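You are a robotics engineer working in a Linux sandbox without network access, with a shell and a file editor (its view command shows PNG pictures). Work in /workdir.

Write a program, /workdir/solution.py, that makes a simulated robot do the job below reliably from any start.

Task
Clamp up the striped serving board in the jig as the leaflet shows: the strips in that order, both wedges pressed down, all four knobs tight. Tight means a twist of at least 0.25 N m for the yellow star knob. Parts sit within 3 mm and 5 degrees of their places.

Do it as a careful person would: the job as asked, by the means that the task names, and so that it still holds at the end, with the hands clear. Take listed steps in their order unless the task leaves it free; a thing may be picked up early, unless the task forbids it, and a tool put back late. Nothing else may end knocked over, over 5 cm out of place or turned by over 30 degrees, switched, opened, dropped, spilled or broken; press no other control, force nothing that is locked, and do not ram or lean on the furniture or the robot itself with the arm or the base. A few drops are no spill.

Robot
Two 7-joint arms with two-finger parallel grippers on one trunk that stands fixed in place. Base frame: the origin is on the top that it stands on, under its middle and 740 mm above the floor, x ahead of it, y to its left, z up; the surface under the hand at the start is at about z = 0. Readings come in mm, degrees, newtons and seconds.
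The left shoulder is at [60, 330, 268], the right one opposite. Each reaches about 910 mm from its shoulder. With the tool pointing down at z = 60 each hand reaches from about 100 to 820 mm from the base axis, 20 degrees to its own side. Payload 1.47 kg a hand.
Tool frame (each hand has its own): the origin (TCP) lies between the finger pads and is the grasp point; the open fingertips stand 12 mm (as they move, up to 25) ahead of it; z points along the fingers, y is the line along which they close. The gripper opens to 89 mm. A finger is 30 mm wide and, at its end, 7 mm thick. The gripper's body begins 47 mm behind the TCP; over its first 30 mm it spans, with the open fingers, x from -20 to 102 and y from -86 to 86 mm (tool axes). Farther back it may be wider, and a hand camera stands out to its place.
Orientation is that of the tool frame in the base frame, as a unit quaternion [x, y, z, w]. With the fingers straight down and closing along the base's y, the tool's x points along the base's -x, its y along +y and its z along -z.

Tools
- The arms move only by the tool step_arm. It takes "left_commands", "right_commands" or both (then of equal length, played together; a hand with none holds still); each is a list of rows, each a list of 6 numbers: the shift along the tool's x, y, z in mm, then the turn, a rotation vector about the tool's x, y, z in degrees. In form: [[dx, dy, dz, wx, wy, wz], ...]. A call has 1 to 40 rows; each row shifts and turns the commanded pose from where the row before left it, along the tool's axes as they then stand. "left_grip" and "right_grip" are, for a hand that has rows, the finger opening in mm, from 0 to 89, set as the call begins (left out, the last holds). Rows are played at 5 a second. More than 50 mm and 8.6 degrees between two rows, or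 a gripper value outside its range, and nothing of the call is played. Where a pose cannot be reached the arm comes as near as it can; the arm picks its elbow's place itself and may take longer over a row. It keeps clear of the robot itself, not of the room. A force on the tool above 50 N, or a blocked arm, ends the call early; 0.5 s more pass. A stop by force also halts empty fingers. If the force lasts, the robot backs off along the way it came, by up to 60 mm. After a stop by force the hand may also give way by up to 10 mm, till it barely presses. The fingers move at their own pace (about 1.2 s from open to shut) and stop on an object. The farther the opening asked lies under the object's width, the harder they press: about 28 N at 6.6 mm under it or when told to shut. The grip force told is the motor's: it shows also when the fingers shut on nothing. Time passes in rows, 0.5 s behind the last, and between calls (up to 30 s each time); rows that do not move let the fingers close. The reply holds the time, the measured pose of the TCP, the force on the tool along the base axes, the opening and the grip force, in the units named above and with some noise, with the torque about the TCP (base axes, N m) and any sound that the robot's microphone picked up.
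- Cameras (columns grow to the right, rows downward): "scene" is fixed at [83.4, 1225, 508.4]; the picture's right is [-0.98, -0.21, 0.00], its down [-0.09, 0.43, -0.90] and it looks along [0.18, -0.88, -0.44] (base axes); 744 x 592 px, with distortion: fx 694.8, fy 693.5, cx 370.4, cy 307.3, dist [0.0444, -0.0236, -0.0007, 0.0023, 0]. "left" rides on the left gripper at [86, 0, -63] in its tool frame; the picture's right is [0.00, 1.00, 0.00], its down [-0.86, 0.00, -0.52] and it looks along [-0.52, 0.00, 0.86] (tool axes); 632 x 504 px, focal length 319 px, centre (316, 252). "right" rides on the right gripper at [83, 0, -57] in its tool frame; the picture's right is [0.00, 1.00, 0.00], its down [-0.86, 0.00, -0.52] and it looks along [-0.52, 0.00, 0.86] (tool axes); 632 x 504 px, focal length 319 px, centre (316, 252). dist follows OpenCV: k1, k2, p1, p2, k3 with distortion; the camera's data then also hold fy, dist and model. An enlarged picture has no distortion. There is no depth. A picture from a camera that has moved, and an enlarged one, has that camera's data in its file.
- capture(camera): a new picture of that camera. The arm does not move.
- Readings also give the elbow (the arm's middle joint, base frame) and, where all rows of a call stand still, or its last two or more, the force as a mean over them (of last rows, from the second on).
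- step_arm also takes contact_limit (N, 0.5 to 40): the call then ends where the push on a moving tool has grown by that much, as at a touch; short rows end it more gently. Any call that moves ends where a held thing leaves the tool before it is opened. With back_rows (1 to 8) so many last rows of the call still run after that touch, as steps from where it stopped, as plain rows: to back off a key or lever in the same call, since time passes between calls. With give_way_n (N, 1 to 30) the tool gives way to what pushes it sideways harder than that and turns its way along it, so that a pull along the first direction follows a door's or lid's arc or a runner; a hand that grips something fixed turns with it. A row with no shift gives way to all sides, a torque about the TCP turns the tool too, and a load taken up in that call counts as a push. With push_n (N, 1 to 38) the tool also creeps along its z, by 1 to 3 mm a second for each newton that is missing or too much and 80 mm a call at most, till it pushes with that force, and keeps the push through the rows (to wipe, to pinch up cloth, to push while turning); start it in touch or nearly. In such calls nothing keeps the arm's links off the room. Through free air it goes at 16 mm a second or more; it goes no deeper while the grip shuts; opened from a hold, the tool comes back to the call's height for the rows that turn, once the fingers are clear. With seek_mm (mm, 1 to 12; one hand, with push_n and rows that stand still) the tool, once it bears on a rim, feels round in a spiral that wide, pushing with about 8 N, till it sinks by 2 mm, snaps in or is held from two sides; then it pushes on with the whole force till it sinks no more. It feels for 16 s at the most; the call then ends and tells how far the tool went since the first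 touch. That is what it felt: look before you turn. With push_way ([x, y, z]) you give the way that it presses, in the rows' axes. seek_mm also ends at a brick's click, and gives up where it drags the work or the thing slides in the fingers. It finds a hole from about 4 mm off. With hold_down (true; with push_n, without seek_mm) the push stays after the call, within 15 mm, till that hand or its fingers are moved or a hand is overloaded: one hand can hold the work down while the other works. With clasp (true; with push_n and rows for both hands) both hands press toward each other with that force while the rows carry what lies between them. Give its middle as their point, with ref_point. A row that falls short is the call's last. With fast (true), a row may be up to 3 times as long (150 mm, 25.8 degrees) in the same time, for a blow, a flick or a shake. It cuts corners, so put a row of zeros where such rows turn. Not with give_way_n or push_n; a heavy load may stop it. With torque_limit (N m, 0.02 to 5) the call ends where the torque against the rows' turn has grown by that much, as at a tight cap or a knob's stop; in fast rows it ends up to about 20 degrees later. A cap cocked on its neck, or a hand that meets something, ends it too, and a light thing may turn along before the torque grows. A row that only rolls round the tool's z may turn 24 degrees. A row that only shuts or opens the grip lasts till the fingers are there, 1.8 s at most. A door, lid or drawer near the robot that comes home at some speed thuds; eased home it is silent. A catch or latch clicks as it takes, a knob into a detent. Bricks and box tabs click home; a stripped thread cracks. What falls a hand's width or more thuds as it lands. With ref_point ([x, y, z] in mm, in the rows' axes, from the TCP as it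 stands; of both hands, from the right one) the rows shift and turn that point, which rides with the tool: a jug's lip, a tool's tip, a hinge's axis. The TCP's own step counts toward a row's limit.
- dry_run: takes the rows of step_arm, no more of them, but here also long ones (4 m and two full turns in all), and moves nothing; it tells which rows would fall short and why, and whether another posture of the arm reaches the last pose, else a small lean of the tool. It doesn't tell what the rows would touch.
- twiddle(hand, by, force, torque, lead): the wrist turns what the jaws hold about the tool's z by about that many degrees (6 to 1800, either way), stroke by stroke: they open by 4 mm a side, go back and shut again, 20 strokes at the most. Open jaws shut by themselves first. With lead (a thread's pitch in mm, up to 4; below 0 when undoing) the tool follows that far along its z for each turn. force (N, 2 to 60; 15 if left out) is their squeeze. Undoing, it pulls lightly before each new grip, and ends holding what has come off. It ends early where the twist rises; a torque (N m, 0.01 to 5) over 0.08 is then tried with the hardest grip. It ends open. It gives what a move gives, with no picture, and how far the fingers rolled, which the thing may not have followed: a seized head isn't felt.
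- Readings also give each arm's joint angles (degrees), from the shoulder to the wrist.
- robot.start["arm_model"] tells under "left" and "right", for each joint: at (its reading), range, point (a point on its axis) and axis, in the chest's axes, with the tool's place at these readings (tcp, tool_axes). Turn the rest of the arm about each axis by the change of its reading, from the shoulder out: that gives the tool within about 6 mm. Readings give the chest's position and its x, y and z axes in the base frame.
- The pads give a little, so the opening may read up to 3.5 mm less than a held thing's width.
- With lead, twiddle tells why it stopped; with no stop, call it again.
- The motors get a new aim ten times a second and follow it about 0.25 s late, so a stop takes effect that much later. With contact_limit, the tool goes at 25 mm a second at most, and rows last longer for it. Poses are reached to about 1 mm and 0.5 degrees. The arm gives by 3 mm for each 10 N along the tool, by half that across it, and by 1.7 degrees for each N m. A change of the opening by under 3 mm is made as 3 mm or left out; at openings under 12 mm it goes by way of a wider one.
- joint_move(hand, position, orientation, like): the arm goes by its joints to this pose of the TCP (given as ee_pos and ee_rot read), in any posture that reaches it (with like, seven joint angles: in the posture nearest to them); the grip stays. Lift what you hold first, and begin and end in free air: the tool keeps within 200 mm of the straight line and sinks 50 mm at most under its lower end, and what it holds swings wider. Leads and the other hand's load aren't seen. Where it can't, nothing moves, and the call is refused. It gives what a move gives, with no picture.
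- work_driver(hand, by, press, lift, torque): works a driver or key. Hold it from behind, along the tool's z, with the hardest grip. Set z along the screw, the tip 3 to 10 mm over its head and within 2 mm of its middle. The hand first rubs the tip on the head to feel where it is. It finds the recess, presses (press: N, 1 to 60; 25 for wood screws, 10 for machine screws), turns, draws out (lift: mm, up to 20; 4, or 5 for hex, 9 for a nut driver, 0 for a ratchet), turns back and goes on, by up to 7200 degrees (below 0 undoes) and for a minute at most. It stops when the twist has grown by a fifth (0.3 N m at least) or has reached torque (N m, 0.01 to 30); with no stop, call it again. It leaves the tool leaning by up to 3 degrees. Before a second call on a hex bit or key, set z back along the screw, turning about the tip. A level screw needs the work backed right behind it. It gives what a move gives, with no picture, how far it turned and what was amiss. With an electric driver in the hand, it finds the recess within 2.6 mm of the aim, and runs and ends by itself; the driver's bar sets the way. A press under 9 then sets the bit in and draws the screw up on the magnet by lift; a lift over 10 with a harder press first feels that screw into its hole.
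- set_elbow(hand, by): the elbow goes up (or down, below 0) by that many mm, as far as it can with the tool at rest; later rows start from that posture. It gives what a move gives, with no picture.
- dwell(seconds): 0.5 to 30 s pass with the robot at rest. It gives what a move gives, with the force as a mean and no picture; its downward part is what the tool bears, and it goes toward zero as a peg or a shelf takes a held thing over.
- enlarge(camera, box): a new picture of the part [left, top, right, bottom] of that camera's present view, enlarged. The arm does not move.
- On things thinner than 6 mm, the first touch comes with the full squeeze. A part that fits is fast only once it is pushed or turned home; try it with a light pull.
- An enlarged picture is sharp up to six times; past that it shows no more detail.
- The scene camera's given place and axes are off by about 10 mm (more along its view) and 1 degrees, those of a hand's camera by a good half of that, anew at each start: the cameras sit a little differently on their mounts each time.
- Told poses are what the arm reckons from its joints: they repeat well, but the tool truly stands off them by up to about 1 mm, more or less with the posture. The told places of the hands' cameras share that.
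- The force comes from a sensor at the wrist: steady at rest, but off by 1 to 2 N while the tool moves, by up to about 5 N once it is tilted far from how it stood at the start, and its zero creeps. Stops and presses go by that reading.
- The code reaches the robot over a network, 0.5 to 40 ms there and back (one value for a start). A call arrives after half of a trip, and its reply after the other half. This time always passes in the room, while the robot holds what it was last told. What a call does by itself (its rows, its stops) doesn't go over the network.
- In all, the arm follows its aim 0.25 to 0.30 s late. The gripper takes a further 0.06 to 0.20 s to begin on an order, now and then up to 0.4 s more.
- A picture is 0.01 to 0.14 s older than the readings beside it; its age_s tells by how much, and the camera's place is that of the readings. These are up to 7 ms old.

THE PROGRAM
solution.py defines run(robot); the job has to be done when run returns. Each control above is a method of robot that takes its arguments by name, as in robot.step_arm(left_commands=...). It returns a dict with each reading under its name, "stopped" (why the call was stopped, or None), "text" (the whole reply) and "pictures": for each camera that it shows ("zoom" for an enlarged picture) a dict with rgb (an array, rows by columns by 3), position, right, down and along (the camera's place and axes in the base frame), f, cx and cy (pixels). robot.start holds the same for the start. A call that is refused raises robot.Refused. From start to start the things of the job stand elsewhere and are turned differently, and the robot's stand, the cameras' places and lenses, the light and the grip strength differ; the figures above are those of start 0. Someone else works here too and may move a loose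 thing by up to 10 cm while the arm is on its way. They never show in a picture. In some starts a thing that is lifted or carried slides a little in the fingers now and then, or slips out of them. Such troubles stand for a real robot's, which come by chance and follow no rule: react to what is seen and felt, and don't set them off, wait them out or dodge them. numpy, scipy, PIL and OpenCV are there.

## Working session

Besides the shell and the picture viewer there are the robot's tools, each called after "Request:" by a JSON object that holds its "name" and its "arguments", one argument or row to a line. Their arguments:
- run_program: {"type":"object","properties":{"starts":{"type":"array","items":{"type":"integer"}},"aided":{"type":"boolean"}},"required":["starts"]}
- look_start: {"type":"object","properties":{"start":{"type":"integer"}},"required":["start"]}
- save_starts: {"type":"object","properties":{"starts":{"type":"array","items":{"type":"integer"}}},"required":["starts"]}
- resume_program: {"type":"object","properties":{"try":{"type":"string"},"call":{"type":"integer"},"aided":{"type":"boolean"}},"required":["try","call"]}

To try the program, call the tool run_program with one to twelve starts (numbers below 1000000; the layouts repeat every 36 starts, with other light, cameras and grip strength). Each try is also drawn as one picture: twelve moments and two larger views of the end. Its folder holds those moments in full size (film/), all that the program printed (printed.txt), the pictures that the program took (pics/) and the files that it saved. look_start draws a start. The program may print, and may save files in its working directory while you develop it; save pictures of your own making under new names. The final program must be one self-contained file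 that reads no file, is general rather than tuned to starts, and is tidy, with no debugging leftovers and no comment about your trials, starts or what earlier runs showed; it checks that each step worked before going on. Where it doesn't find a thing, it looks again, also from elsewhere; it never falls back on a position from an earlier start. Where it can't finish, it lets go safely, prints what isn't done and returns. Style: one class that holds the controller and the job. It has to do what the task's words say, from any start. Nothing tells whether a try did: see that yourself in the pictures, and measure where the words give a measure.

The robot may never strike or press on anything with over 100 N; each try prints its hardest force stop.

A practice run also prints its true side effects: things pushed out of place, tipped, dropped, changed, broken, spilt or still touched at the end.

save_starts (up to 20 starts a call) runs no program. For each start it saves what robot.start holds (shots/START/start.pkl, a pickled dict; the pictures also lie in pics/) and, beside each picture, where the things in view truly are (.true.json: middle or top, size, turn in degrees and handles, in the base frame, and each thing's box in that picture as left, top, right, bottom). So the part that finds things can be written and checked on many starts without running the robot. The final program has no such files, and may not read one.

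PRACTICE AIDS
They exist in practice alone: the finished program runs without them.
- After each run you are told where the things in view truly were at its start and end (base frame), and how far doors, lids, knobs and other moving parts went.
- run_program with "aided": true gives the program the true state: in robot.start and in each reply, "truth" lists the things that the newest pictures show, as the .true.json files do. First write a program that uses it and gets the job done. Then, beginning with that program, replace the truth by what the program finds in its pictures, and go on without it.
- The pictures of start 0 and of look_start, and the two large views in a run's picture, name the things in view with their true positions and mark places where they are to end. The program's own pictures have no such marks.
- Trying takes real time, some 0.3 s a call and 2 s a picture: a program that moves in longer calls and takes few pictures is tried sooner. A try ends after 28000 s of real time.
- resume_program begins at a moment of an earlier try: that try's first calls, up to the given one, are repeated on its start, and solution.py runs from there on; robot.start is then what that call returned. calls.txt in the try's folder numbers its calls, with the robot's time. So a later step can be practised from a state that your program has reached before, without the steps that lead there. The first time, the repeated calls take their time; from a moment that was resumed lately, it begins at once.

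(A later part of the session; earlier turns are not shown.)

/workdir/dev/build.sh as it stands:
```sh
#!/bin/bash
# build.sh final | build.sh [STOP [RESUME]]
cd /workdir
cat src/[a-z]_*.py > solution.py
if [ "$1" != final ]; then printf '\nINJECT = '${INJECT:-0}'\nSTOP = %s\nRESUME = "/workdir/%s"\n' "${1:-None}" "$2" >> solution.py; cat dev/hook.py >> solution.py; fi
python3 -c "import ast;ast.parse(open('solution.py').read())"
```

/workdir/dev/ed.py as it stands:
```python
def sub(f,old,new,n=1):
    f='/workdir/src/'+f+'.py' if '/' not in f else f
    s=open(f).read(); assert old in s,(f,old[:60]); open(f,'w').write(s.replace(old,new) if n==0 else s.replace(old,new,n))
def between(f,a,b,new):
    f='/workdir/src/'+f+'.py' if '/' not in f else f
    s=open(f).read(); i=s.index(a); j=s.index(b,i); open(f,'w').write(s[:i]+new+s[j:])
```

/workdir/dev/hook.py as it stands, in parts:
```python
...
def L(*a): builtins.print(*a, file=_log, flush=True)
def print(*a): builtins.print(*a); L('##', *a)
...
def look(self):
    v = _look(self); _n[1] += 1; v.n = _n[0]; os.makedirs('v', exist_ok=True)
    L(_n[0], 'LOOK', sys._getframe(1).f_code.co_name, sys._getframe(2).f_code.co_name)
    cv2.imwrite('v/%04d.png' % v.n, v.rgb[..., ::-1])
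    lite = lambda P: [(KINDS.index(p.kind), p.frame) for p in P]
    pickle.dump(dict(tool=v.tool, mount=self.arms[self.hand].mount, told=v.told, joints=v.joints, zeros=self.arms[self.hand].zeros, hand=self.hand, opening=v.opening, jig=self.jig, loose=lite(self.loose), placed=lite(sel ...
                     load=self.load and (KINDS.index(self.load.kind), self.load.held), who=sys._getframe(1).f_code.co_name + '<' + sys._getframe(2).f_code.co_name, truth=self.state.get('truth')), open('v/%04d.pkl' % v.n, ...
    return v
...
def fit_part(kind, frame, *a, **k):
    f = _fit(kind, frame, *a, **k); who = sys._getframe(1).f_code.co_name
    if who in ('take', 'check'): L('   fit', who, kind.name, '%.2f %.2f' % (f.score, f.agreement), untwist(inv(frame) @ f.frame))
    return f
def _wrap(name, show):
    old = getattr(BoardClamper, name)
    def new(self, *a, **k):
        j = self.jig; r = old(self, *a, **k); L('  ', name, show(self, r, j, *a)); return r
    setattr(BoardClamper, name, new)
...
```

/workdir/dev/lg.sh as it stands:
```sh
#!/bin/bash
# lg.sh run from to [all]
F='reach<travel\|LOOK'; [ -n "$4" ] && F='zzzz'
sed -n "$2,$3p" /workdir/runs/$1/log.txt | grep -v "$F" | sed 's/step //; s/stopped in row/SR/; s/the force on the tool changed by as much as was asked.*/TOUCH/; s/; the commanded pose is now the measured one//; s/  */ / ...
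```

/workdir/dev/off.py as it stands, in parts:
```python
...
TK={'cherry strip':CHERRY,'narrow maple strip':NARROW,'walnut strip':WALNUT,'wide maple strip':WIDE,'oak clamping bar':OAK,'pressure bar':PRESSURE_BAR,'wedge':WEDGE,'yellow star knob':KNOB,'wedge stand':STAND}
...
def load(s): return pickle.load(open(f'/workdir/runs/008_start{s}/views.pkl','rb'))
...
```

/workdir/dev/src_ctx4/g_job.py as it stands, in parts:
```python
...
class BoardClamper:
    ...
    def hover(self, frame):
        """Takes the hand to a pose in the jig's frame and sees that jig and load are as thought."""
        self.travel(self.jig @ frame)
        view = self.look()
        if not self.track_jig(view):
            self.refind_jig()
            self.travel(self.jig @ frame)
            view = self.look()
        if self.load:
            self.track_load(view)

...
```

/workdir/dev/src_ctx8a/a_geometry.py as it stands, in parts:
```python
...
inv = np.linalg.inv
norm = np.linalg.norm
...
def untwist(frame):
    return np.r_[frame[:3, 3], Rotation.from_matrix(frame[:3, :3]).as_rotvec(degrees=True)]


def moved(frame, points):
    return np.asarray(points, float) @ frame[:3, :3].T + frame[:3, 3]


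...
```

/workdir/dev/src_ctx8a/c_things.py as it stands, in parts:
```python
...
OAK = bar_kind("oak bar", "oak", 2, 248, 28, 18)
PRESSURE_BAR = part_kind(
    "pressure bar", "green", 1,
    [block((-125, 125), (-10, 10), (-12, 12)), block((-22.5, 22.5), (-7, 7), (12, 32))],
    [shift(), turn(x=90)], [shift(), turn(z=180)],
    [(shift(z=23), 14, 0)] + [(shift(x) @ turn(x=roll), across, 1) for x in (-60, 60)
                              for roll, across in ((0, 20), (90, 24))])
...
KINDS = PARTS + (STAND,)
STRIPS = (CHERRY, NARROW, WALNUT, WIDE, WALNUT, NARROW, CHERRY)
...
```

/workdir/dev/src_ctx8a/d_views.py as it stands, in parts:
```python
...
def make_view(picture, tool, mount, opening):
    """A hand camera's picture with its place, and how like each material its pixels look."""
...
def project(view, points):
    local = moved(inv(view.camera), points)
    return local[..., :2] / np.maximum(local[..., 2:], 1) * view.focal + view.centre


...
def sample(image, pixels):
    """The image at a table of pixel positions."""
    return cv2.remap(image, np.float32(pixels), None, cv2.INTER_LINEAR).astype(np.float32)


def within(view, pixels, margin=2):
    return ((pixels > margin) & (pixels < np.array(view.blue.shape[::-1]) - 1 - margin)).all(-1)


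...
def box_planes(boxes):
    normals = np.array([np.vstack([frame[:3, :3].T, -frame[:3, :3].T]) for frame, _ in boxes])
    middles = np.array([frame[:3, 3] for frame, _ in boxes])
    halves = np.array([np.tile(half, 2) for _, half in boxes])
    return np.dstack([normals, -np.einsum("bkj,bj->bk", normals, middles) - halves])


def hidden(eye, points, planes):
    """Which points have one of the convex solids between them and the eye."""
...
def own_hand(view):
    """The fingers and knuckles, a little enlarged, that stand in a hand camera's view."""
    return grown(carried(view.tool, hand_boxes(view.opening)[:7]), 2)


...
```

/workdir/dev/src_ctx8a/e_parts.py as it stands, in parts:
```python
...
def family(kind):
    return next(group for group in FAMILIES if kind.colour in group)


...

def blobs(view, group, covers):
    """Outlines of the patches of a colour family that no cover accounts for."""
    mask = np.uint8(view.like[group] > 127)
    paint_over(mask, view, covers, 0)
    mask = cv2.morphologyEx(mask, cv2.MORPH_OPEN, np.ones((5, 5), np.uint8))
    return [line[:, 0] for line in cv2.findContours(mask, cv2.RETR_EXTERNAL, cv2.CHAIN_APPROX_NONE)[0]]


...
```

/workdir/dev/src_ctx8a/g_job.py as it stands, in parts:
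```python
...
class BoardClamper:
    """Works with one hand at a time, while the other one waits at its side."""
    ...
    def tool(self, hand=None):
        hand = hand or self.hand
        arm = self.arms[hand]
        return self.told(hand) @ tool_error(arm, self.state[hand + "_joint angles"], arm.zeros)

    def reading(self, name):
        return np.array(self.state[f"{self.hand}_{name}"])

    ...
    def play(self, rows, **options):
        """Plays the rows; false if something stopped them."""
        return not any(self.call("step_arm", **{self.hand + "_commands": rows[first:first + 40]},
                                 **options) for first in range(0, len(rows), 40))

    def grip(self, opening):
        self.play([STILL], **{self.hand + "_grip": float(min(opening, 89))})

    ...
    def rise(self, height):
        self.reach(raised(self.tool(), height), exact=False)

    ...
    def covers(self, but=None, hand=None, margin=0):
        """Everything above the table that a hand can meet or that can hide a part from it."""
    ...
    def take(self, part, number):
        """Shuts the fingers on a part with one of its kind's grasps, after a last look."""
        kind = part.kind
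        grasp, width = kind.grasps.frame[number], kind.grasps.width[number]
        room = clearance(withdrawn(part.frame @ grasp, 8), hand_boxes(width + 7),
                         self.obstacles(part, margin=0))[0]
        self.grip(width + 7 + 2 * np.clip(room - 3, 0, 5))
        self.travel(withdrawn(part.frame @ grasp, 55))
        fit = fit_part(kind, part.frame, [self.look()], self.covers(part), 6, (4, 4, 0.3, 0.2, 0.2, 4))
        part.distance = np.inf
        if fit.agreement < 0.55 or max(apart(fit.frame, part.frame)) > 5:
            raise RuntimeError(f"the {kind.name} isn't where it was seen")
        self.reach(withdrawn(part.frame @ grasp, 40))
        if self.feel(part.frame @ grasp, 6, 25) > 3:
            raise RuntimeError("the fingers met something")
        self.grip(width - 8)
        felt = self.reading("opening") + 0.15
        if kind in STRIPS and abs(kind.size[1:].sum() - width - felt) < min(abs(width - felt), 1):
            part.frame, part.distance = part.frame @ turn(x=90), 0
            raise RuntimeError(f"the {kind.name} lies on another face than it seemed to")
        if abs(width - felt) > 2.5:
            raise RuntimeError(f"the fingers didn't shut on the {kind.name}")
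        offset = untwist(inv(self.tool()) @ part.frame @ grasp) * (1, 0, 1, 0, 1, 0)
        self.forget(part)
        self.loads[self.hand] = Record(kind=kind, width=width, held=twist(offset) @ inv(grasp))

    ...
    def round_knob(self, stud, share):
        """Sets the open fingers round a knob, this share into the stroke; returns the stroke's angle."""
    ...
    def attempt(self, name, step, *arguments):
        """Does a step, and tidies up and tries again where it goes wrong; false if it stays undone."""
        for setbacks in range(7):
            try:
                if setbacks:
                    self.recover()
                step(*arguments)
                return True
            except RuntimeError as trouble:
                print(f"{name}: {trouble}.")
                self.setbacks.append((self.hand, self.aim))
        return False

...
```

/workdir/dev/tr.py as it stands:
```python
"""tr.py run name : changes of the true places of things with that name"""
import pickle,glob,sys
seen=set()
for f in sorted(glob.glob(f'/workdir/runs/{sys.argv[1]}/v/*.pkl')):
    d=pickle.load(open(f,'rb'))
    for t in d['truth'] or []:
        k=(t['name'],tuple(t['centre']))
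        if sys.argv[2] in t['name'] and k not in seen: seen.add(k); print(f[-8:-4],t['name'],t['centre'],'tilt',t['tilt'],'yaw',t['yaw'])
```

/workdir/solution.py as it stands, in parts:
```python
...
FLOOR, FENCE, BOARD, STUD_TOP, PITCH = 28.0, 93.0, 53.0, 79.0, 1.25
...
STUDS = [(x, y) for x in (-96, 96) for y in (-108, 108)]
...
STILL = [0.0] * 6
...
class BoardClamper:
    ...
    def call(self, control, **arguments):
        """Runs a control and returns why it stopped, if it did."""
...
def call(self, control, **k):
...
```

View /tmp/a.jpg

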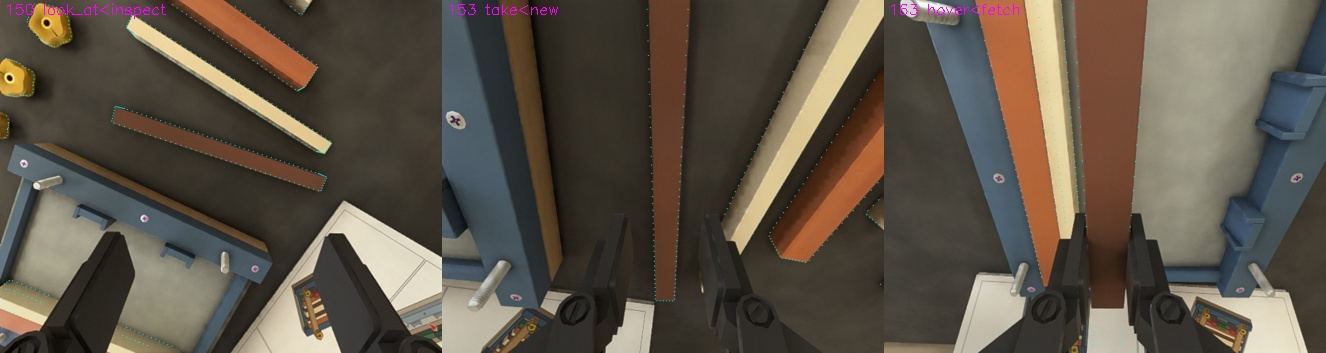

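```bash
cd /workdir; cat dev/sv.py | head -30; cat > /tmp/t2.py <<'E'
exec(open('/workdir/dev/off.py').read())
import cv2,collections
res=collections.defaultdict(list)
for f in sorted(glob.glob('/workdir/runs/02[349]_start*/v/*.pkl')):
    v=pickle.load(open(f,'rb'))
    if not v['who'].startswith('hover<fetch') or not v['load']: continue
    kind=KINDS[v['load'][0]]
    if not kind.long: continue
    rgb=cv2.imread(f[:-3]+'png')[...,::-1]
    st=int(f.split('start')[1].split('/')[0]); S=pickle.load(open(f'/workdir/shots/{st%36}/start.pkl','rb'))['pictures'][v['hand']]
    view=make_view(dict(S,rgb=rgb),v['tool'],v['mount'],v['opening'])
    pts=moved(v['tool']@v['load'][1],[(x,0,0) for x in range(-96,97,8)])+(0,0,7)
    px=project(view,pts); shown=within(view,px,5)&~hidden(view.camera[:3,3],pts,box_planes(own_hand(view)))
    like=sample(view.like[family(kind)],px[shown][None])[0]
    m=(like>100).mean()
    res[kind.name].append(m)
    if m<0.97: print(f[14:-4],kind.name,shown.sum(),'%.2f'%m,np.int32(like))
for k,v in res.items(): print(k,len(v),np.mean(v))
E
python3 /tmp/t2.py
```

```text
"""sv.py run out cols scale n... : logged views with the model drawn in"""
exec(open('/workdir/dev/off.py').read())
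def logged(run,n):
    d=pickle.load(open(f'{run}/v/{n:04d}.pkl','rb')); rgb=cv2.imread(f'{run}/v/{n:04d}.png')[...,::-1].copy()
    return make_view(dict(rgb=rgb,f=319.2,cx=316,cy=252),d['tool'],d['mount'],d['opening']),d
if __name__=='__main__':
    run,out,cols,sc=sys.argv[1],sys.argv[2],int(sys.argv[3]),float(sys.argv[4]); ims=[]
    ns=[int(a) for a in sys.argv[5:]] or sorted(int(f[-8:-4]) for f in glob.glob(run+'/v/*.pkl'))
    for n in ns:
        v,d=logged(run,n); P=[(KINDS[k],T) for k,T in d['loose']+d['placed']]
        if d['load']: P.append((KINDS[d['load'][0]],v.tool@d['load'][1]))
        im=draw(v,P,2)
        if d['jig'] is not None:
            for u in (project(v,moved(d['jig'],SCREWS))+.5)*2-.5: cv2.circle(im,tuple(int(x) for x in np.clip(u,-99,9999)),3,(255,0,255),-1)
        im=cv2.resize(im,None,fx=sc/2,fy=sc/2,interpolation=cv2.INTER_AREA); cv2.putText(im,f"{n} {d['who']}",(4,14),0,.5,(255,0,255)); ims.append(im)
    while len(ims)%cols: ims.append(ims[0]*0)
    cv2.imwrite(out,np.vstack([np.hstack(ims[i:i+cols]) for i in range(0,len(ims),cols)]))
023_start0/v/0133 walnut strip 22 0.82 [185 203 221 227 228 244 245 229  79  10   8  49 253 252 254 254 254 254 254 254 254 254]
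023_start0/v/0190 walnut strip 22 0.82 [111 137 162 166 199 218 227 209  34   2   3  34 253 252 254 254 254 254 254 254 254 254]
023_start0/v/0218 narrow maple strip 23 0.96 [254 254 254 254 254 254 254 254 254 253 171  52 213 254 254 254 254 254 254 254 254 254 254]
023_start0/v/0249 cherry strip 23 0.96 [ 77 102 140 193 210 233 244 246 245 247 252 254 254 254 254 253 253 254 254 254 254 254 254]
023_start0/v/0300 pressure bar 24 0.83 [254 254 254 254 254 254 254 254 254 254 254 254 254 243  40  10  16  61 248 253 253 252 252 253]
023_start16/v/0193 walnut strip 24 0.42 [254 254 254 254 254 254 253 253 253 249  38   0   0   0   1   2   4   6   2   2   2   1   1   1]
023_start16/v/0265 cherry strip 23 0.52 [ 11  16  24  31  43  57  76  89  77  29  72 176 251 254 254 254 252 254 254 254 254 254 254]
023_start16/v/0296 pressure bar 21 0.86 [254 254 254 254 254 254 254 254 254 254 254 254 247 111  32  16  27 199 253 254 252]
023_start21/v/0095 cherry strip 24 0.96 [ 88 123 163 189 214 234 240 242 247 250 123 132 212 252 253 245 243 241 251 254 254 254 254 254]
023_start21/v/0133 narrow maple strip 19 0.58 [ 88  52  91  74  72 104 104 102 183 120   2   1   0 181 254 254 254 254 254]
023_start21/v/0163 walnut strip 24 0.46 [254 252 252 252 253 252 252 252 252 249 233   9   2   1   2  37  69  99  57  41  55  43  32  25]
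023_start21/v/0266 narrow maple strip 25 0.96 [254 254 253 253 254 253 253 252 254 254 225 101  69 146 245 254 254 254 254 254 254 254 254 254 254]
023_start21/v/0307 cherry strip 24 0.46 [254 254 254 254 254 253 254 251 252 250 225  25   9   5  16  37  40  23  21  15   8   5   5   3]
023_start21/v/0335 pressure bar 25 0.88 [254 254 254 254 254 254 254 254 254 254 254 254 254 254 209  38  13  18 111 246 249 252 251 249 248]
023_start3/v/0096 narrow maple strip 23 0.87 [243 237 252 252 252 253 252 252 243   0   0   2 244 253 253 254 254 254 254 254 254 254 254]
023_start3/v/0133 walnut strip 22 0.82 [226 233 219 228 212 194 144   8   2   3  11 243 247 253 254 254 254 254 254 254 254 254]
023_start3/v/0193 walnut strip 22 0.82 [221 237 228 233 231 230 155   7   2   1  32 249 254 254 254 254 254 254 254 254 254 254]
023_start6/v/0095 narrow maple strip 22 0.95 [254 254 253 253 253 254 254 254 254 254 254 198   3 234 244 254 254 254 254 254 254 254]
023_start6/v/0218 narrow maple strip 22 0.86 [254 254 254 254 254 254 254  56  92   2 202 254 254 254 254 254 253 251 251 250 249 252]
024_start11/v/0265 walnut strip 25 0.40 [  0   0   0   0   0   0   0   0   0   0   0   0   0   0 230 249  74 174 207 247 250 253 253 253 253]
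024_start11/v/0307 narrow maple strip 25 0.44 [  2   1   2   2   2   1   2   2   2   5   3  12  36  90 150 189 226 231 247 251 253 254 254 254 254]
024_start13/v/0187 wide maple strip 25 0.12 [ 14   7  14   9   9  17  45  34   6   6  29   6  31  20  35 110  88 221 114   0   0   0   0   0   1]
024_start13/v/0227 walnut strip 23 0.91 [254 253 254 254 254 254 254 254 254 254 252 252 132  14  57 209 254 254 254 254 254 254 254]
024_start13/v/0508 oak bar 16 0.69 [ 79 139 167 192 194 186  96  20   1  58 235 245 253 254 254 254]
024_start20/v/0124 narrow maple strip 21 0.95 [254 254 254 254 254 253 160  15 246 249 253 253 252 253 253 253 253 253 252 252 252]
024_start20/v/0153 walnut strip 20 0.85 [254 254 253 253 253 252 252 252 253 254 254 250  18   6  28 216 252 254 254 254]
024_start20/v/0209 walnut strip 21 0.86 [254 254 254 254 252 121  22   4  41 250 254 254 253 252 252 252 252 252 253 254 254]
024_start20/v/0237 narrow maple strip 21 0.95 [254 253 253 253 251 248 127  18 236 253 254 254 254 254 254 254 254 254 254 254 254]
024_start21/v/0151 narrow maple strip 25 0.84 [253 253 254 254 254 254 254 253 253 252 252 251 249 247 253  29   0   1   3 142 242 248 254 253 252]
024_start21/v/0181 walnut strip 23 0.52 [ 28  40  27  47  65  84 109  58  10   1   0   0 108 244 250 251 252 252 251 253 252 252 251]
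024_start3/v/0118 narrow maple strip 23 0.87 [247 250 252 252 252 253 253 254 245   0   1   2 248 254 253 254 254 254 254 254 254 254 254]
024_start3/v/0269 walnut strip 23 0.83 [242 246 244 246 246 250 251 235  84   1   1   3 212 249 254 254 254 254 254 254 254 253 254]
024_start4/v/0148 walnut strip 23 0.91 [254 254 254 254 254 254 254 242  32  11 182 254 254 254 254 254 254 254 254 254 254 254 254]
029_start1/v/0163 walnut strip 24 0.75 [254 254 254 254 254 254 254 254 254 254 254 254 254 254 254 254 254 211   0   0   0   0   0   0]
029_start1/v/0516 oak bar 19 0.95 [254 254 254 254 254 254 253 252 250 239 151  68 210 238 254 254 254 253 252]
029_start13/v/0151 walnut strip 20 0.95 [254 254 254 254 254 253 248 119  63 181 248 254 254 254 254 254 254 254 254 253]
029_start13/v/0191 wide maple strip 25 0.12 [ 13  11   2  10  11  10  10  10 229   0   3   6   4   3   2   2   2   3   4   4 170 124  53  57  33]
029_start13/v/0236 walnut strip 23 0.91 [253 253 254 254 254 254 254 254 254 254 254 253 177  38  66 237 254 254 254 254 254 254 254]
029_start13/v/0480 oak bar 16 0.94 [241 248 251 252 253 252 246 122  75 176 245 242 254 254 254 254]
029_start2/v/0170 narrow maple strip 23 0.83 [253 254 254 254 254 254 254 254 254 254 254 235   0   0   0  36 150 234 236 230 229 229 229]
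029_start2/v/0203 walnut strip 23 0.48 [  4   6   5   5   8  11   3   1   1   1   2  63 245 252 251 254 254 254 254 254 254 254 254]
029_start2/v/0265 walnut strip 24 0.46 [254 254 254 254 254 254 254 254 254 251 247  27   0   0   0   0   4   3   2   3   2   2   0   0]
029_start2/v/0303 narrow maple strip 24 0.83 [230 232 231 196 208 216 244 235  15   0   0   0 246 254 254 254 254 254 254 254 254 254 254 254]
029_start2/v/0335 cherry strip 23 0.52 [ 10  23  25  41  66  68  40  13   3   1  50 254 254 254 254 254 253 254 254 254 254 254 254]
029_start2/v/0369 pressure bar 25 0.84 [254 254 254 254 254 254 254 254 254 254 254 254 254 254 244  19  47  14  19 161 232 253 250 242 238]
029_start3/v/0123 narrow maple strip 23 0.87 [252 253 254 254 254 254 254 254 250   1   0   2 242 253 253 252 253 254 254 254 254 254 254]
029_start3/v/0160 walnut strip 22 0.82 [196 163 189 186 169 141  30   3   2  10 176 251 254 254 254 254 254 254 254 254 254 254]
029_start3/v/0191 wide maple strip 21 0.90 [254 253 253 253 253 254 253  91  98 210 251 254 254 254 254 254 254 254 254 254 254]
029_start3/v/0221 walnut strip 22 0.82 [202 223 220 210 225 220 124   6   1   1   4 232 249 254 254 254 254 254 254 254 254 254]
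029_start34/v/0159 walnut strip 21 0.95 [254 254 254 254 254 228 137  97 241 250 254 250 252 252 252 253 252 252 251 250 254]
029_start5/v/0154 walnut strip 23 0.87 [254 254 254 254 254 254 253 187  23  21  86 249 253 254 253 252 253 252 252 253 254 254 254]
029_start5/v/0218 walnut strip 23 0.91 [254 254 253 252 251 251 252 252 252 254 254 253 134  11  24 140 248 251 252 252 253 253 253]
029_start8/v/0128 narrow maple strip 23 0.91 [253 253 253 254 253 253 253 253 233 100  74 122 250 253 252 254 254 253 252 251 249 248 249]
029_start8/v/0221 walnut strip 23 0.87 [254 254 254 254 254 254 254 254 254 254 253  49  13  14 119 253 254 254 254 254 254 254 254]
029_start8/v/0314 pressure bar 25 0.88 [253 254 254 254 254 249 208   0  61  88 254 254 254 254 254 254 254 254 254 254 254 254 254 254 254]
cherry strip 47 0.9663120567375888
narrow maple strip 48 0.9516577552246889
walnut strip 49 0.8820273338019567
wide maple strip 24 0.9226984126984128
pressure bar 23 0.9691511387163562
oak bar 46 0.9907036613272311
```

```bash
cd /workdir; n=$(grep -n "==== Laying strip 4" runs/029_start13/log.txt | head -1 | cut -d: -f1); W=190 dev/lg.sh 029_start13 $((n+14)) $((n+32)) all; python3 dev/tr.py 029_start13 wide | head -4; python3 - <<'E'
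import cv2,numpy as np
fs=['029_start13/v/0191','023_start16/v/0193','029_start2/v/0203','024_start11/v/0265','023_start21/v/0133','029_start2/v/0335']
im=[cv2.resize(cv2.imread('runs/'+f+'.png'),None,fx=.6,fy=.6) for f in fs]
cv2.imwrite('/tmp/a.jpg',np.vstack([np.hstack(im[:3]),np.hstack(im[3:])]))
E
```

```text
 plan ('wide maple strip',array([250.2,346.6,12.4]),'left',1.8,'direct',array([ 4.9,0. ,18.1,178.5,0. ,-23.5]))
180 323/285 l grip<take<fetch<lay_strip 1 {'left_grip': 45.0} p [269.4,310.1,187.8] F [0.5,0.2,0.1] T-0.02,0.06,0.00 o 44.8 q [ 15 -39 4 156 -11 78 141] 
181 327/287 l join swing<travel<take<fetch 0 p [255.1,347.5,85.6] F [0.3,0.1,0.2] T0.00,0.03,-0.02 o 44.8 q [ -5 -29 0 168 0 56 2] 
182 LOOK take new
 fit take wide maple strip 0.76 0.99 [ 1.4 0.1 0. 0. -0.1 -0. ]
183 328/288 l reach<take<fetch<lay_strip 2 p [255.5,347.7,70.7] F [0.1,-0.1,-0.1] T0.02,0.02,-0.02 o 44.8 q [ -5 -26 0 168 0 52 2] 
184 329/289 l feel<take<fetch<lay_strip 5 {'contact': 6} p [254.9,347.6,55.6] F [0.2,-0.1,0.2] T0.03,0.01,-0.01 o 44.8 q [ -5 -22 0 169 1 48 2] 
185 333/290 l feel<take<fetch<lay_strip 14 {'contact': 6} p [254.7,347.4,29.8] F [0.2,0.2,0.3] T-0.01,0.02,-0.01 o 44.8 q [ -5 -16 0 170 1 40 2] 
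 feel -0.7
186 334/292 l grip<take<fetch<lay_strip 1 {'left_grip': 20.0} p [254.7,347.4,29.9] F [0.4,0.1,0.4] T-0.02,0.06,-0.01 o 28.1 q [ -5 -16 0 170 1 40 2] 
 take [ 0.2 -0. 18.1 -178.5 -0. 23.5]
187 336/293 l reach<lift<fetch<lay_strip 4 p [269.7,347.1,84.9] F [1.3,-0.1,-0.9] T-0.02,0.05,0.02 o 28.1 q [ -5 -25 0 165 1 55 3] 
188 337/294 l reach<travel<hover<fetch 4 p [268.7,347.0,189.9] F [-0.1,0.0,-1.2] T0.01,-0.02,-0.01 o 28.1 q [ -5 -38 0 154 0 78 4] 
189 340/296 l join swing<travel<hover<fetch 0 p [440.8,148.7,224.4] F [0.1,0.0,-1.4] T0.02,0.02,-0.02 o 28.1 q [ 18 1 4 114 5 77 23] 
190 342/298 l join swing<travel<hover<fetch 0 p [416.0,-161.9,128.1] F [0.2,0.1,-1.4] T0.00,0.03,-0.02 o 28.1 q [48 41 2 73 9 75 43] 
191 LOOK hover fetch
 track_jig (True,array([-0.5,-1.6,0.1]))
192 343/299 l reach<lower<insert<lay_strip 3 p [415.1,-161.9,78.1] F [0.3,0.1,0.6] T0.02,0.25,-0.01 o 28.1 q [48 44 2 76 9 69 42] 
193 344/300 l lower<insert<lay_strip 2 p [415.4,-161.8,78.2] F [-0.4,0.1,0.2] T0.00,0.24,-0.02 o 28.1 q [48 44 2 76 9 69 42] 
0014 wide maple strip [251.0, 347.0, 13.0] tilt 0 yaw 9.0
0191 wide maple strip [411.0, -162.0, 110.0] tilt 17 yaw -4.0
0222 wide maple strip [411.0, -180.0, 41.0] tilt 0 yaw -4.0
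0599 wide maple strip [410.0, -180.0, 41.0] tilt 0 yaw -4.0
```

View /tmp/a.jpg

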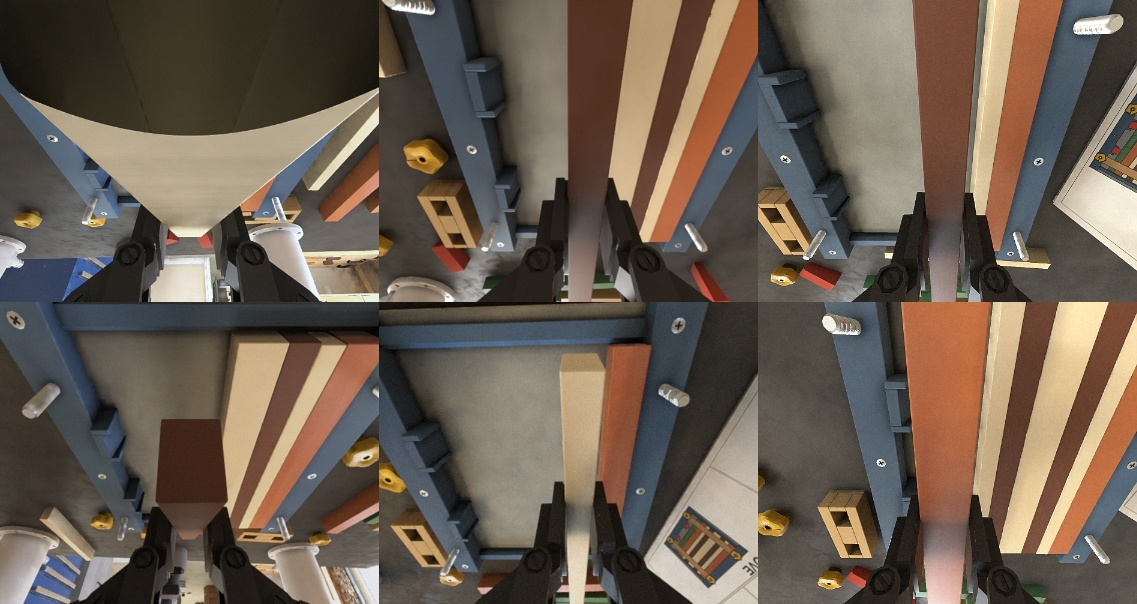

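```bash
cd /workdir; ls runs/029_start13/film | head -20; python3 - <<'E'
import cv2,numpy as np,glob
a=cv2.imread('shots/13/pics/000_scene.png') if glob.glob('shots/13/pics/000_scene.png') else cv2.imread(glob.glob('shots/13/**/*scene*.png',recursive=True)[0])
print(a.shape)
cv2.imwrite('/tmp/a.jpg',cv2.resize(a[0:420,150:700],None,fx=1.8,fy=1.8,interpolation=cv2.INTER_CUBIC))
E
```

```text
00_0s.png
01_48s.png
02_98s.png
03_163s.png
04_235s.png
05_364s.png
06_504s.png
07_736s.png
08_865s.png
09_1069s.png
10_1249s.png
11_1489s.png
(592, 744, 3)
```

View /tmp/a.jpg

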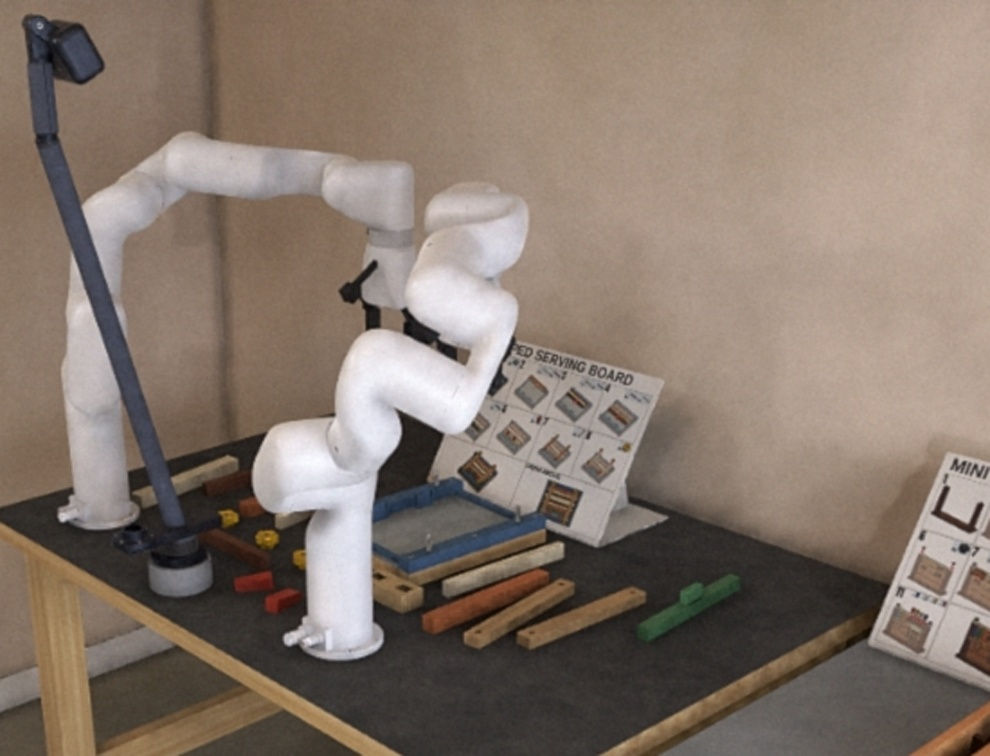

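```bash
cd /workdir; cat > /tmp/t3.py <<'E'
exec(open('/workdir/dev/off.py').read())
N=0
for f in sorted(glob.glob('/workdir/runs/%s_start*/v/*.pkl'%(sys.argv[1] if sys.argv[1:] else '02[349]'))):
    v=pickle.load(open(f,'rb'))
    if not v['who'].startswith('hover<fetch') or not v['load']: continue
    kind=KINDS[v['load'][0]]; F=v['tool']@v['load'][1]
    ts=[t for t in v['truth'] or [] if TK.get(t['name']) is kind]
    if not ts: continue
    t=min(ts,key=lambda t:norm(np.array(t['centre'])-F[:3,3]))
    d=F[:3,:3].T@(np.array(t['centre'])-F[:3,3]-((0,0,10) if kind is PRESSURE_BAR else 0))
    if norm(d)>150: continue
    N+=1
    if norm(d)>3 or t['tilt']>2 and kind.long or t['tilt']>5: print(f[14:-4],kind.name,np.round(d),'tilt',t['tilt'],'grasp x %.0f tilt %.0f'%(inv(v['load'][1])[0,3],np.degrees(np.arccos(min(1,abs(v['tool'][2,2]))))))
print(N)
E
python3 /tmp/t3.py; cp /tmp/t3.py dev/t_held.py
```

```text
023_start16/v/0296 pressure bar [ 3.  0. -3.] tilt 0 grasp x 0 tilt 0
023_start21/v/0133 narrow maple strip [-1. -0. -6.] tilt 6 grasp x 45 tilt 0
023_start21/v/0509 oak bar [-0.  0. -3.] tilt 3 grasp x 45 tilt 0
023_start21/v/0535 knob [-3.  1.  0.] tilt 0 grasp x -0 tilt 0
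023_start24/v/0320 wedge [ 1. -6.  2.] tilt 1 grasp x 0 tilt 30
023_start24/v/0397 wedge [ 1. -5. -4.] tilt 4 grasp x 0 tilt 46
023_start24/v/0525 oak bar [-3. -0.  1.] tilt 1 grasp x -45 tilt 0
023_start24/v/0594 knob [-0.  1. -4.] tilt 7 grasp x -0 tilt 0
023_start3/v/0193 walnut strip [ 2.  0. -3.] tilt 0 grasp x 0 tilt 0
023_start3/v/0400 oak bar [-0. -0. -4.] tilt 4 grasp x -45 tilt 0
023_start34/v/0161 wide maple strip [ 0. -0. -4.] tilt 0 grasp x -0 tilt 0
023_start34/v/0407 oak bar [ 0.  0. -3.] tilt 3 grasp x 45 tilt 0
024_start11/v/0265 walnut strip [  1.  -1. -15.] tilt 17 grasp x 50 tilt 15
024_start13/v/0144 walnut strip [ 0.  0. -6.] tilt 0 grasp x 1 tilt 0
024_start13/v/0187 wide maple strip [-1. -0. -3.] tilt 34 grasp x 5 tilt 15
024_start13/v/0290 cherry strip [ 0.  0. -4.] tilt 0 grasp x -6 tilt 15
024_start13/v/0508 oak bar [-0.  0. -4.] tilt 4 grasp x 45 tilt 0
024_start3/v/0269 walnut strip [1. 0. 1.] tilt 180 grasp x 0 tilt 0
029_start1/v/0163 walnut strip [-86.   0.   0.] tilt 0 grasp x 1 tilt 0
029_start13/v/0191 wide maple strip [-1. -1. -1.] tilt 17 grasp x 5 tilt 15
346
```

```bash
cd /workdir; cat > /tmp/t2.py <<'E'
exec(open('/workdir/dev/off.py').read())
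import cv2,collections
res=[]
for f in sorted(glob.glob('/workdir/runs/02[349]_start*/v/*.pkl')):
    v=pickle.load(open(f,'rb'))
    if not v['who'].startswith('hover<fetch') or not v['load']: continue
    kind=KINDS[v['load'][0]]
    if not kind.long or kind is PRESSURE_BAR: continue
    rgb=cv2.imread(f[:-3]+'png')[...,::-1]
    view=Record(rgb=rgb,blue=rgb[...,0],tool=v['tool'],opening=v['opening'],camera=v['tool']@v['mount'],focal=319.2,centre=np.array([315.5,251.5]))
    F=v['tool']@v['load'][1]
    xs=np.arange(-96,97,2.)
    pts=moved(F,[(x,0,0) for x in xs])+(0,0,kind.size[2]/2)
    px=project(view,pts); shown=within(view,px,5)&~hidden(view.camera[:3,3],pts,box_planes(own_hand(view)))
    c=np.log(sample(cv2.GaussianBlur(rgb,(0,0),1),px[shown][None])[0]+20)
    st=norm(c[2:]-c[:-2],axis=1)
    res.append((st.max(),f[14:-4],kind.name,xs[shown][1+st.argmax()],xs[shown][[0,-1]]))
res.sort(key=lambda r:-r[0])
for r in res[:16]: print('%.2f'%r[0],*r[1:])
print(len(res),np.percentile([r[0] for r in res],[50,90]))
E
python3 /tmp/t2.py
```

```text
1.71 029_start1/v/0163 walnut strip 38.0 [-92.  82.]
1.60 029_start13/v/0191 wide maple strip 68.0 [-96.  96.]
1.46 024_start13/v/0187 wide maple strip 60.0 [-96.  96.]
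1.22 029_start8/v/0128 narrow maple strip 12.0 [-78.  94.]
1.01 024_start24/v/0242 narrow maple strip -2.0 [-64.  92.]
0.94 023_start24/v/0225 narrow maple strip 0.0 [-62.  92.]
0.92 029_start8/v/0253 narrow maple strip -10.0 [-94.  76.]
0.91 024_start24/v/0121 narrow maple strip -2.0 [-66.  96.]
0.76 023_start24/v/0102 narrow maple strip 2.0 [-94.  58.]
0.73 024_start4/v/0121 narrow maple strip -14.0 [-96.  70.]
0.62 024_start11/v/0265 walnut strip 76.0 [-96.  96.]
0.61 024_start24/v/0387 oak bar -54.0 [-96.  32.]
0.59 023_start3/v/0096 narrow maple strip 14.0 [-80.  92.]
0.57 024_start3/v/0303 narrow maple strip 12.0 [-96.  96.]
0.57 029_start3/v/0252 narrow maple strip 10.0 [-96.  96.]
0.57 023_start3/v/0222 narrow maple strip 12.0 [-96.  96.]
214 [0.22 0.52]
```

```bash
cd /workdir; sed -i 's|st=norm(c\[2:\]-c\[:-2\],axis=1)|st=norm(c[2:]-c[:-2],axis=1)*(abs(moved(inv(v["tool"]),pts)[shown][1:-1,0])>28)|' /tmp/t2.py; python3 /tmp/t2.py
```

```text
1.71 029_start1/v/0163 walnut strip 38.0 [-92.  82.]
1.60 029_start13/v/0191 wide maple strip 68.0 [-96.  96.]
1.46 024_start13/v/0187 wide maple strip 60.0 [-96.  96.]
0.42 024_start11/v/0265 walnut strip -22.0 [-96.  96.]
0.33 023_start24/v/0225 narrow maple strip -54.0 [-62.  92.]
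0.30 023_start24/v/0102 narrow maple strip 54.0 [-94.  58.]
0.29 024_start24/v/0242 narrow maple strip -54.0 [-64.  92.]
0.28 024_start24/v/0121 narrow maple strip -54.0 [-66.  96.]
0.28 024_start24/v/0270 cherry strip 64.0 [-92.  66.]
0.24 024_start24/v/0214 walnut strip -58.0 [-68.  92.]
0.20 024_start21/v/0151 narrow maple strip 80.0 [-96.  96.]
0.20 023_start25/v/0383 oak bar 16.0 [-30.  96.]
0.19 024_start24/v/0148 walnut strip 14.0 [-96.  24.]
0.19 023_start24/v/0196 walnut strip -58.0 [-64.  92.]
0.17 023_start16/v/0230 narrow maple strip 32.0 [-60.  96.]
0.16 029_start3/v/0252 narrow maple strip -34.0 [-96.  96.]
214 [0.08 0.14]
```

```bash
cd /workdir; cat > /tmp/e.py <<'E'
exec(open('dev/ed.py').read())
sub('e_parts','''def blobs(view''','''def sharpest_step(frame, view):
    """The sharpest change of shade along a bar's top, clear of the fingers; high if it ends early."""
    points = moved(frame, [(x, 0, 0) for x in range(-96, 97, 2)]) + (0, 0, 10)
    pixels = project(view, points)
    shown = (within(view, pixels, 5) & (abs(moved(inv(view.tool), points)[:, 0]) > 28)
             & ~hidden(view.camera[:3, 3], points, box_planes(own_hand(view))))
    shades = np.log(sample(cv2.GaussianBlur(view.rgb, (0, 0), 1), pixels[None])[0] + 20)
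    return (norm(shades[2:] - shades[:-2], axis=1) * (shown[2:] & shown[:-2])).max()


def blobs(view''')
sub('g_job','''        fit = fit_part(kind, part.frame, [self.look()], self.covers(part), 6, (4, 4, 0.3, 0.2, 0.2, 4))
''','''        view = self.look()
        fit = fit_part(kind, part.frame, [view], self.covers(part), 6, (4, 4, 0.3, 0.2, 0.2, 4))
''')
sub('g_job','''        offset = untwist(inv(self.tool())''','''        if kind in STRIPS + (OAK,) and not self.loads and sharpest_step(part.frame, self.look()) > max(
                0.4, 1.5 * sharpest_step(part.frame, view)):
            raise RuntimeError(f"the {kind.name} has moved along its length")
        offset = untwist(inv(self.tool())''')
s=open('dev/hook.py').read()
s=s.replace("def _wrap(name","_sh = sharpest_step\ndef sharpest_step(*a):\n    r = _sh(*a); L('   step %.2f' % r); return r\ndef _wrap(name",1)
open('dev/hook.py','w').write(s)
E
python3 /tmp/e.py; n=$(grep -n "## Setting a wedge" runs/029_start5/log.txt | head -1 | cut -d: -f1); W=260 dev/lg.sh 029_start5 $((n-12)) $((n+45)) | sed 's/F \[[^]]*\] T[^ ]*//' | grep -v "inspect [a-zS]" | head -60
```

```text
 plan ('wedge',array([96.6,98.3,7.2]),'left',inf,'direct',array([ -0. ,3. ,32.9,127.3,127.3,0. ]))
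333 558/465 r join swing<travel<look_at<inspect 0 p [141.6,76.9,83.1]  o 88.9 q [ 69 2 2 142 34 35 -106] 
335 562/468 r join swing<travel<look_at<inspect 0 p [99.3,91.4,97.7]  o 88.9 q [ 80 8 2 127 4 52 20] 
 plan ('wedge',array([215.7,-32.6,7.1]),'right',7.4,'direct',array([ 0. ,22. ,39. ,100.8,-100.8,41.8]))
337 567/475 r grip<take<fetch<set_wedge 1 {'right_grip': 41.0} p [99.2,91.3,97.7]  o 41.0 q [ 80 8 2 127 4 52 20] 
338 569/476 r join swing<travel<take<fetch 0 p [155.3,160.2,283.1]  o 41.0 q [103 -19 -24 144 24 12 42] 
339 570/477 r join swing<travel<take<fetch 0 p [267.3,78.3,302.8]  o 41.0 q [125 -47 -50 160 45 -27 62] 
340 REFUSED joint_move swing<travel<take<fetch [205.4,-67.0,88.9]
341 dry right hand would fall short: row 4 (row 4: the arm would meet the robot's body; short by 11.0 mm and 2.0 degrees; another posture of the arm reaches the last pose)
## Setting a wedge: the robot is in its own way.
342 571/478 r grip<recover 1 {'right_grip': 49.0} p [267.4,77.8,302.3]  o 48.8 q [125 -48 -50 161 45 -27 62] 
343 572/479 r recover 2 p [248.5,75.2,325.4]  o 48.8 q [117 -45 -38 160 53 -23 62] 
344 574/480 r join swing<travel<look_at<look_over 0 p [141.5,143.7,365.9]  o 48.8 q [ 96 -29 -17 141 18 23 72] 
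345 577/481 r join swing<travel<look_at<look_over 0 p [212.8,71.6,300.3]  o 48.8 q [ 79 -13 0 121 -21 69 86] 
346 578/482 r grip<look_at<look_over<scan 1 {'right_grip': 89.0} p [212.8,71.7,300.3]  o 88.9 q [ 79 -13 0 121 -21 69 85] 
 plan ('wedge',array([215.7,-32.6,7.1]),'right',7.4,'direct',array([ 0. ,22. ,39. ,100.8,100.8,-41.8]))
348 583/488 r grip<take<fetch<set_wedge 1 {'right_grip': 41.0} p [212.8,71.7,300.2]  o 41.0 q [ 79 -13 0 121 -21 69 86] 
349 585/490 r join swing<travel<take<fetch 0 p [166.1,134.0,397.5]  o 41.0 q [104 -34 -27 140 4 23 27] 
350 587/491 r join swing<travel<take<fetch 0 p [264.5,89.8,356.5]  o 41.0 q [124 -54 -50 158 35 -22 -32] 
351 REFUSED joint_move swing<travel<take<fetch [205.4,-67.0,88.9]
352 dry right hand would fall short: row 5 (row 5: the arm would meet the robot's body; short by 12.0 mm and 2.0 degrees; another posture of the arm reaches the last pose)
## Setting a wedge: the robot is in its own way.
353 588/492 r grip<recover 1 {'right_grip': 49.0} p [264.0,89.6,356.5]  o 48.8 q [124 -54 -50 158 35 -21 -32] 
354 589/492 r recover 2 p [280.3,84.2,380.7]  o 48.8 q [117 -52 -46 155 36 -14 -32] 
355 590/493 r join swing<travel<look_at<look_over 0 p [245.2,96.8,403.5]  o 48.8 q [ 88 -37 -22 145 19 17 -16] 
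356 592/494 r join swing<travel<look_at<look_over 0 p [266.2,51.4,300.4]  o 48.8 q [ 60 -23 1 134 0 48 1] 
357 593/495 r grip<look_at<look_over<scan 1 {'right_grip': 89.0} p [265.5,52.2,301.2]  o 88.9 q [ 60 -23 1 134 0 49 1] 
 plan ('wedge',array([215.7,-32.6,7.1]),'left',7.5,array([340. ,17.1,7.2]),array([ 0. ,21.3,18.9,80.2,-80.2,61.5]))
359 598/503 r join swing<travel<use<fetch 0 p [474.6,-200.1,351.9]  o 88.9 q [ 16 -20 1 121 0 63 0] 
360 601/504 r join swing<travel<use<fetch 0 p [439.7,-519.1,403.0]  o 88.9 q [-25 -17 0 108 0 78 1] 
361 602/505 r join swing<travel<use<fetch 0 p [191.7,-709.2,452.3]  o 88.9 q [-69 -14 -1 96 0 93 0] 
362 604/506 r join swing<travel<use<fetch 0 p [-96.7,-663.7,500.0]  o 88.9 q [-110 -12 -3 83 0 108 0] 
364 608/508 l grip<take<fetch<set_wedge 1 {'left_grip': 41.0} p [-97.0,665.3,500.0]  o 41.3 q [-110 -11 -3 83 0 108 0] 
365 610/510 l join swing<travel<take<fetch 0 p [209.9,729.0,400.7]  o 41.3 q [-66 -7 -1 96 -1 92 -7] 
366 611/511 l join swing<travel<take<fetch 0 p [471.9,511.0,292.2]  o 41.3 q [-25 -3 3 109 -3 76 -16] 
367 613/512 l join swing<travel<take<fetch 0 p [470.9,162.9,184.1]  o 41.3 q [ -1 1 25 122 -5 61 -23] 
368 615/513 l join swing<travel<take<fetch 0 p [211.3,-47.8,85.2]  o 41.3 q [ 66 5 3 135 -6 44 -32] 
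 fit take wedge 0.74 0.79 [-0.3 -0. -0.4 -0.1 0.4 0.1]
370 616/514 l reach<take<fetch<set_wedge 2 p [212.2,-47.4,71.0]  o 41.3 q [ 66 7 3 135 -6 43 -32] 
371 618/515 l feel<take<fetch<set_wedge 5 {'contact': 6} p [211.9,-47.1,56.1]  o 41.3 q [ 66 9 3 136 -7 39 -31] 
372 621/517 l feel<take<fetch<set_wedge 14 {'contact': 6} p [212.1,-48.2,31.4]  o 41.3 q [ 66 13 3 136 -9 36 -30] 
 feel 0.5
373 623/518 l grip<take<fetch<set_wedge 1 {'left_grip': 16.0} p [212.1,-48.2,31.5]  o 24.2 q [ 66 13 3 136 -9 36 -30] 
 take [-13.1 0. 26.1 -80.3 80.3 -61.5]
374 624/519 l reach<lift<fetch<set_wedge 4 p [211.9,-47.6,86.5]  o 24.2 q [ 65 5 4 135 -6 45 -32] 
375 627/522 l join swing<travel<put_down<fetch 0 p [323.9,17.8,116.2]  o 24.2 q [ 54 -4 -2 143 -9 36 -120] 
377 630/524 l feel<put_down<fetch<set_wedge 8 {'contact': 5} p [324.2,17.1,51.6]  o 24.2 q [ 53 5 -2 145 -11 24 -118] 
378 633/527 l feel<put_down<fetch<set_wedge 14 {'contact': 5} p [324.4,17.3,31.6]  o 24.2 q [ 53 9 -2 145 -14 21 -115] SR 12 (left hand): TOUCH
 feel 4.9
379 634/527 l grip<release<put_down<fetch 1 {'left_grip': 36.0} p [324.4,17.4,31.5]  o 35.9 q [ 53 9 -2 145 -14 21 -115] 
```

```bash
cd /workdir; sed -i 's/for setbacks in range(7):/for setbacks in range(10):/' src/g_job.py; ls runs/029_start13/state_* | sort -t_ -k3 -n | tail -2; S=$(ls runs/029_start13/state_* | sort -t_ -k3 -n | tail -1); dev/build.sh None $S; cat >> solution.py <<'E'

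def _probe(self, stud):
    self.round_knob(stud, 0.5)
    self.grip(26); out=[]
    t0=self.tool()
    for k in range(9):
        self.play([[0,0,0,0,0,1.0],STILL,STILL,STILL]); out.append((round(float(untwist(inv(t0)@self.tool())[5]),1), float(self.reading("torque")[2])))
        if abs(out[-1][1])>0.3: break
    print(stud,out)
    self.grip(46); self.rise(50)
_steps=BoardClamper.steps
BoardClamper.steps = lambda self: _steps(self)+[("probe", lambda s: _probe(self, s), s) for s in STUDS]
E
```

```text
runs/029_start13/state_778.pkl
runs/029_start13/state_789.pkl
```

Request:
{"name": "resume_program", "arguments": {
  "try": "029_start13",
  "call": 789,
  "aided": true
}}

```text
start 13: the program ran to its end; ended at 1587 s after 60 calls; force stops 0; side effects: none; picture: runs/030_start13/film.png
truly, at the start (base frame, mm): clamping jig middle [412.0, -157.0, 40.0], turned 176.0 degrees; cherry strip middle [370.0, 160.0, 13.0], turned 0.0 degrees; narrow maple strip middle [405.0, -334.0, 13.0], turned -5.0 degrees; walnut strip middle [133.0, 77.0, 13.0], turned -89.0 degrees; wide maple strip middle [251.0, 347.0, 13.0], turned 9.0 degrees; walnut strip middle [376.0, 283.0, 13.0], turned -3.0 degrees; narrow maple strip middle [378.0, 91.0, 13.0], turned -171.0 degrees; cherry strip middle [300.0, -398.0, 13.0], turned -1.0 degrees; pressure bar middle [515.0, -623.0, 22.0], turned 4.0 degrees; wedge middle [77.0, -94.0, 7.0], turned 55.0 degrees; oak clamping bar middle [313.0, -458.0, 9.0], turned -83.0 degrees; wedge middle [73.0, -175.0, 7.0], turned -77.0 degrees; oak clamping bar middle [370.0, -533.0, 9.0], turned -93.0 degrees; yellow star knob middle [395.0, 222.0, 11.0], turned 14.0 degrees; yellow star knob middle [198.0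, 146.0, 11.0], turned -57.0 degrees; yellow star knob middle [194.0, 25.0, 11.0], turned 74.0 degrees
truly, at the end (base frame, mm): clamping jig middle [412.0, -157.0, 40.0], turned 176.0 degrees; cherry strip middle [406.0, -238.0, 40.0], turned 176.0 degrees; narrow maple strip middle [414.0, -141.0, 40.0], turned -4.0 degrees; walnut strip middle [409.0, -203.0, 40.0], turned 176.0 degrees; wide maple strip middle [411.0, -180.0, 40.0], turned -4.0 degrees; walnut strip middle [411.0, -157.0, 40.0], turned -4.0 degrees; narrow maple strip middle [407.0, -219.0, 40.0], turned -4.0 degrees; cherry strip middle [415.0, -122.0, 40.0], turned -4.0 degrees; pressure bar middle [416.0, -100.0, 50.0], turned -4.0 degrees; wedge middle [468.0, -82.0, 59.0], turned 176.0 degrees; oak clamping bar middle [314.0, -150.0, 62.0], turned -4.0 degrees; wedge middle [368.0, -75.0, 59.0], turned 176.0 degrees; oak clamping bar middle [508.0, -165.0, 62.0], turned 176.0 degrees; yellow star knob middle [501.0, -271.0, 82.0], turned -177.0 degrees; yellow star knob middle [516.0, -56.0, 82.0], turned 169.0 degrees; yellow star knob middle [307.0, -258.0, 82.0], turned -2.0 degrees
(-96, -108) [(0.5, 0.02), (1.6, -0.12), (2.4, -0.14), (3.9, -0.14), (4.5, 0.17), (5.2, 0.03), (6.1, 0.22), (7.0, 0.51)]
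(-96, 108) [(0.8, 0.23), (1.7, -0.02), (2.9, 0.12), (3.9, 0.11), (4.7, -0.15), (5.8, -0.03), (6.9, -0.12), (7.9, 0.0), (8.7, 0.05)]
(96, -108) [(0.4, 0.31)]
(96, 108) [(0.7, 0.32)]
```

```bash
cd /workdir; dev/build.sh None runs/029_start13/state_789.pkl; cat >> solution.py <<'E'

def _yaw(self, stud):
    p=moved(self.jig,(*stud,82))
    ts=[t for t in self.state['truth'] if 'knob' in t['name'] and norm(np.array(t['centre'])-p)<15]
    return [{k:v for k,v in t.items() if k in('yaw','centre','tilt')} for t in ts]
def _probe(self, stud):
    for tq in (0.27,0.4,0.6):
        self.round_knob(stud, 0.5); a=_yaw(self,stud)
        s=self.call("twiddle", hand=self.hand, by=60, force=40, torque=tq, lead=PITCH); t=self.state['text'].split('\n')[-2:]
        self.rise(70); self.look()
        print(stud,tq,a,_yaw(self,stud),s[-20:],t)
_steps=BoardClamper.steps
BoardClamper.steps = lambda self: _steps(self)+[("probe", lambda s: _probe(self, s), s) for s in STUDS]
E
```

```text
(no output)
```

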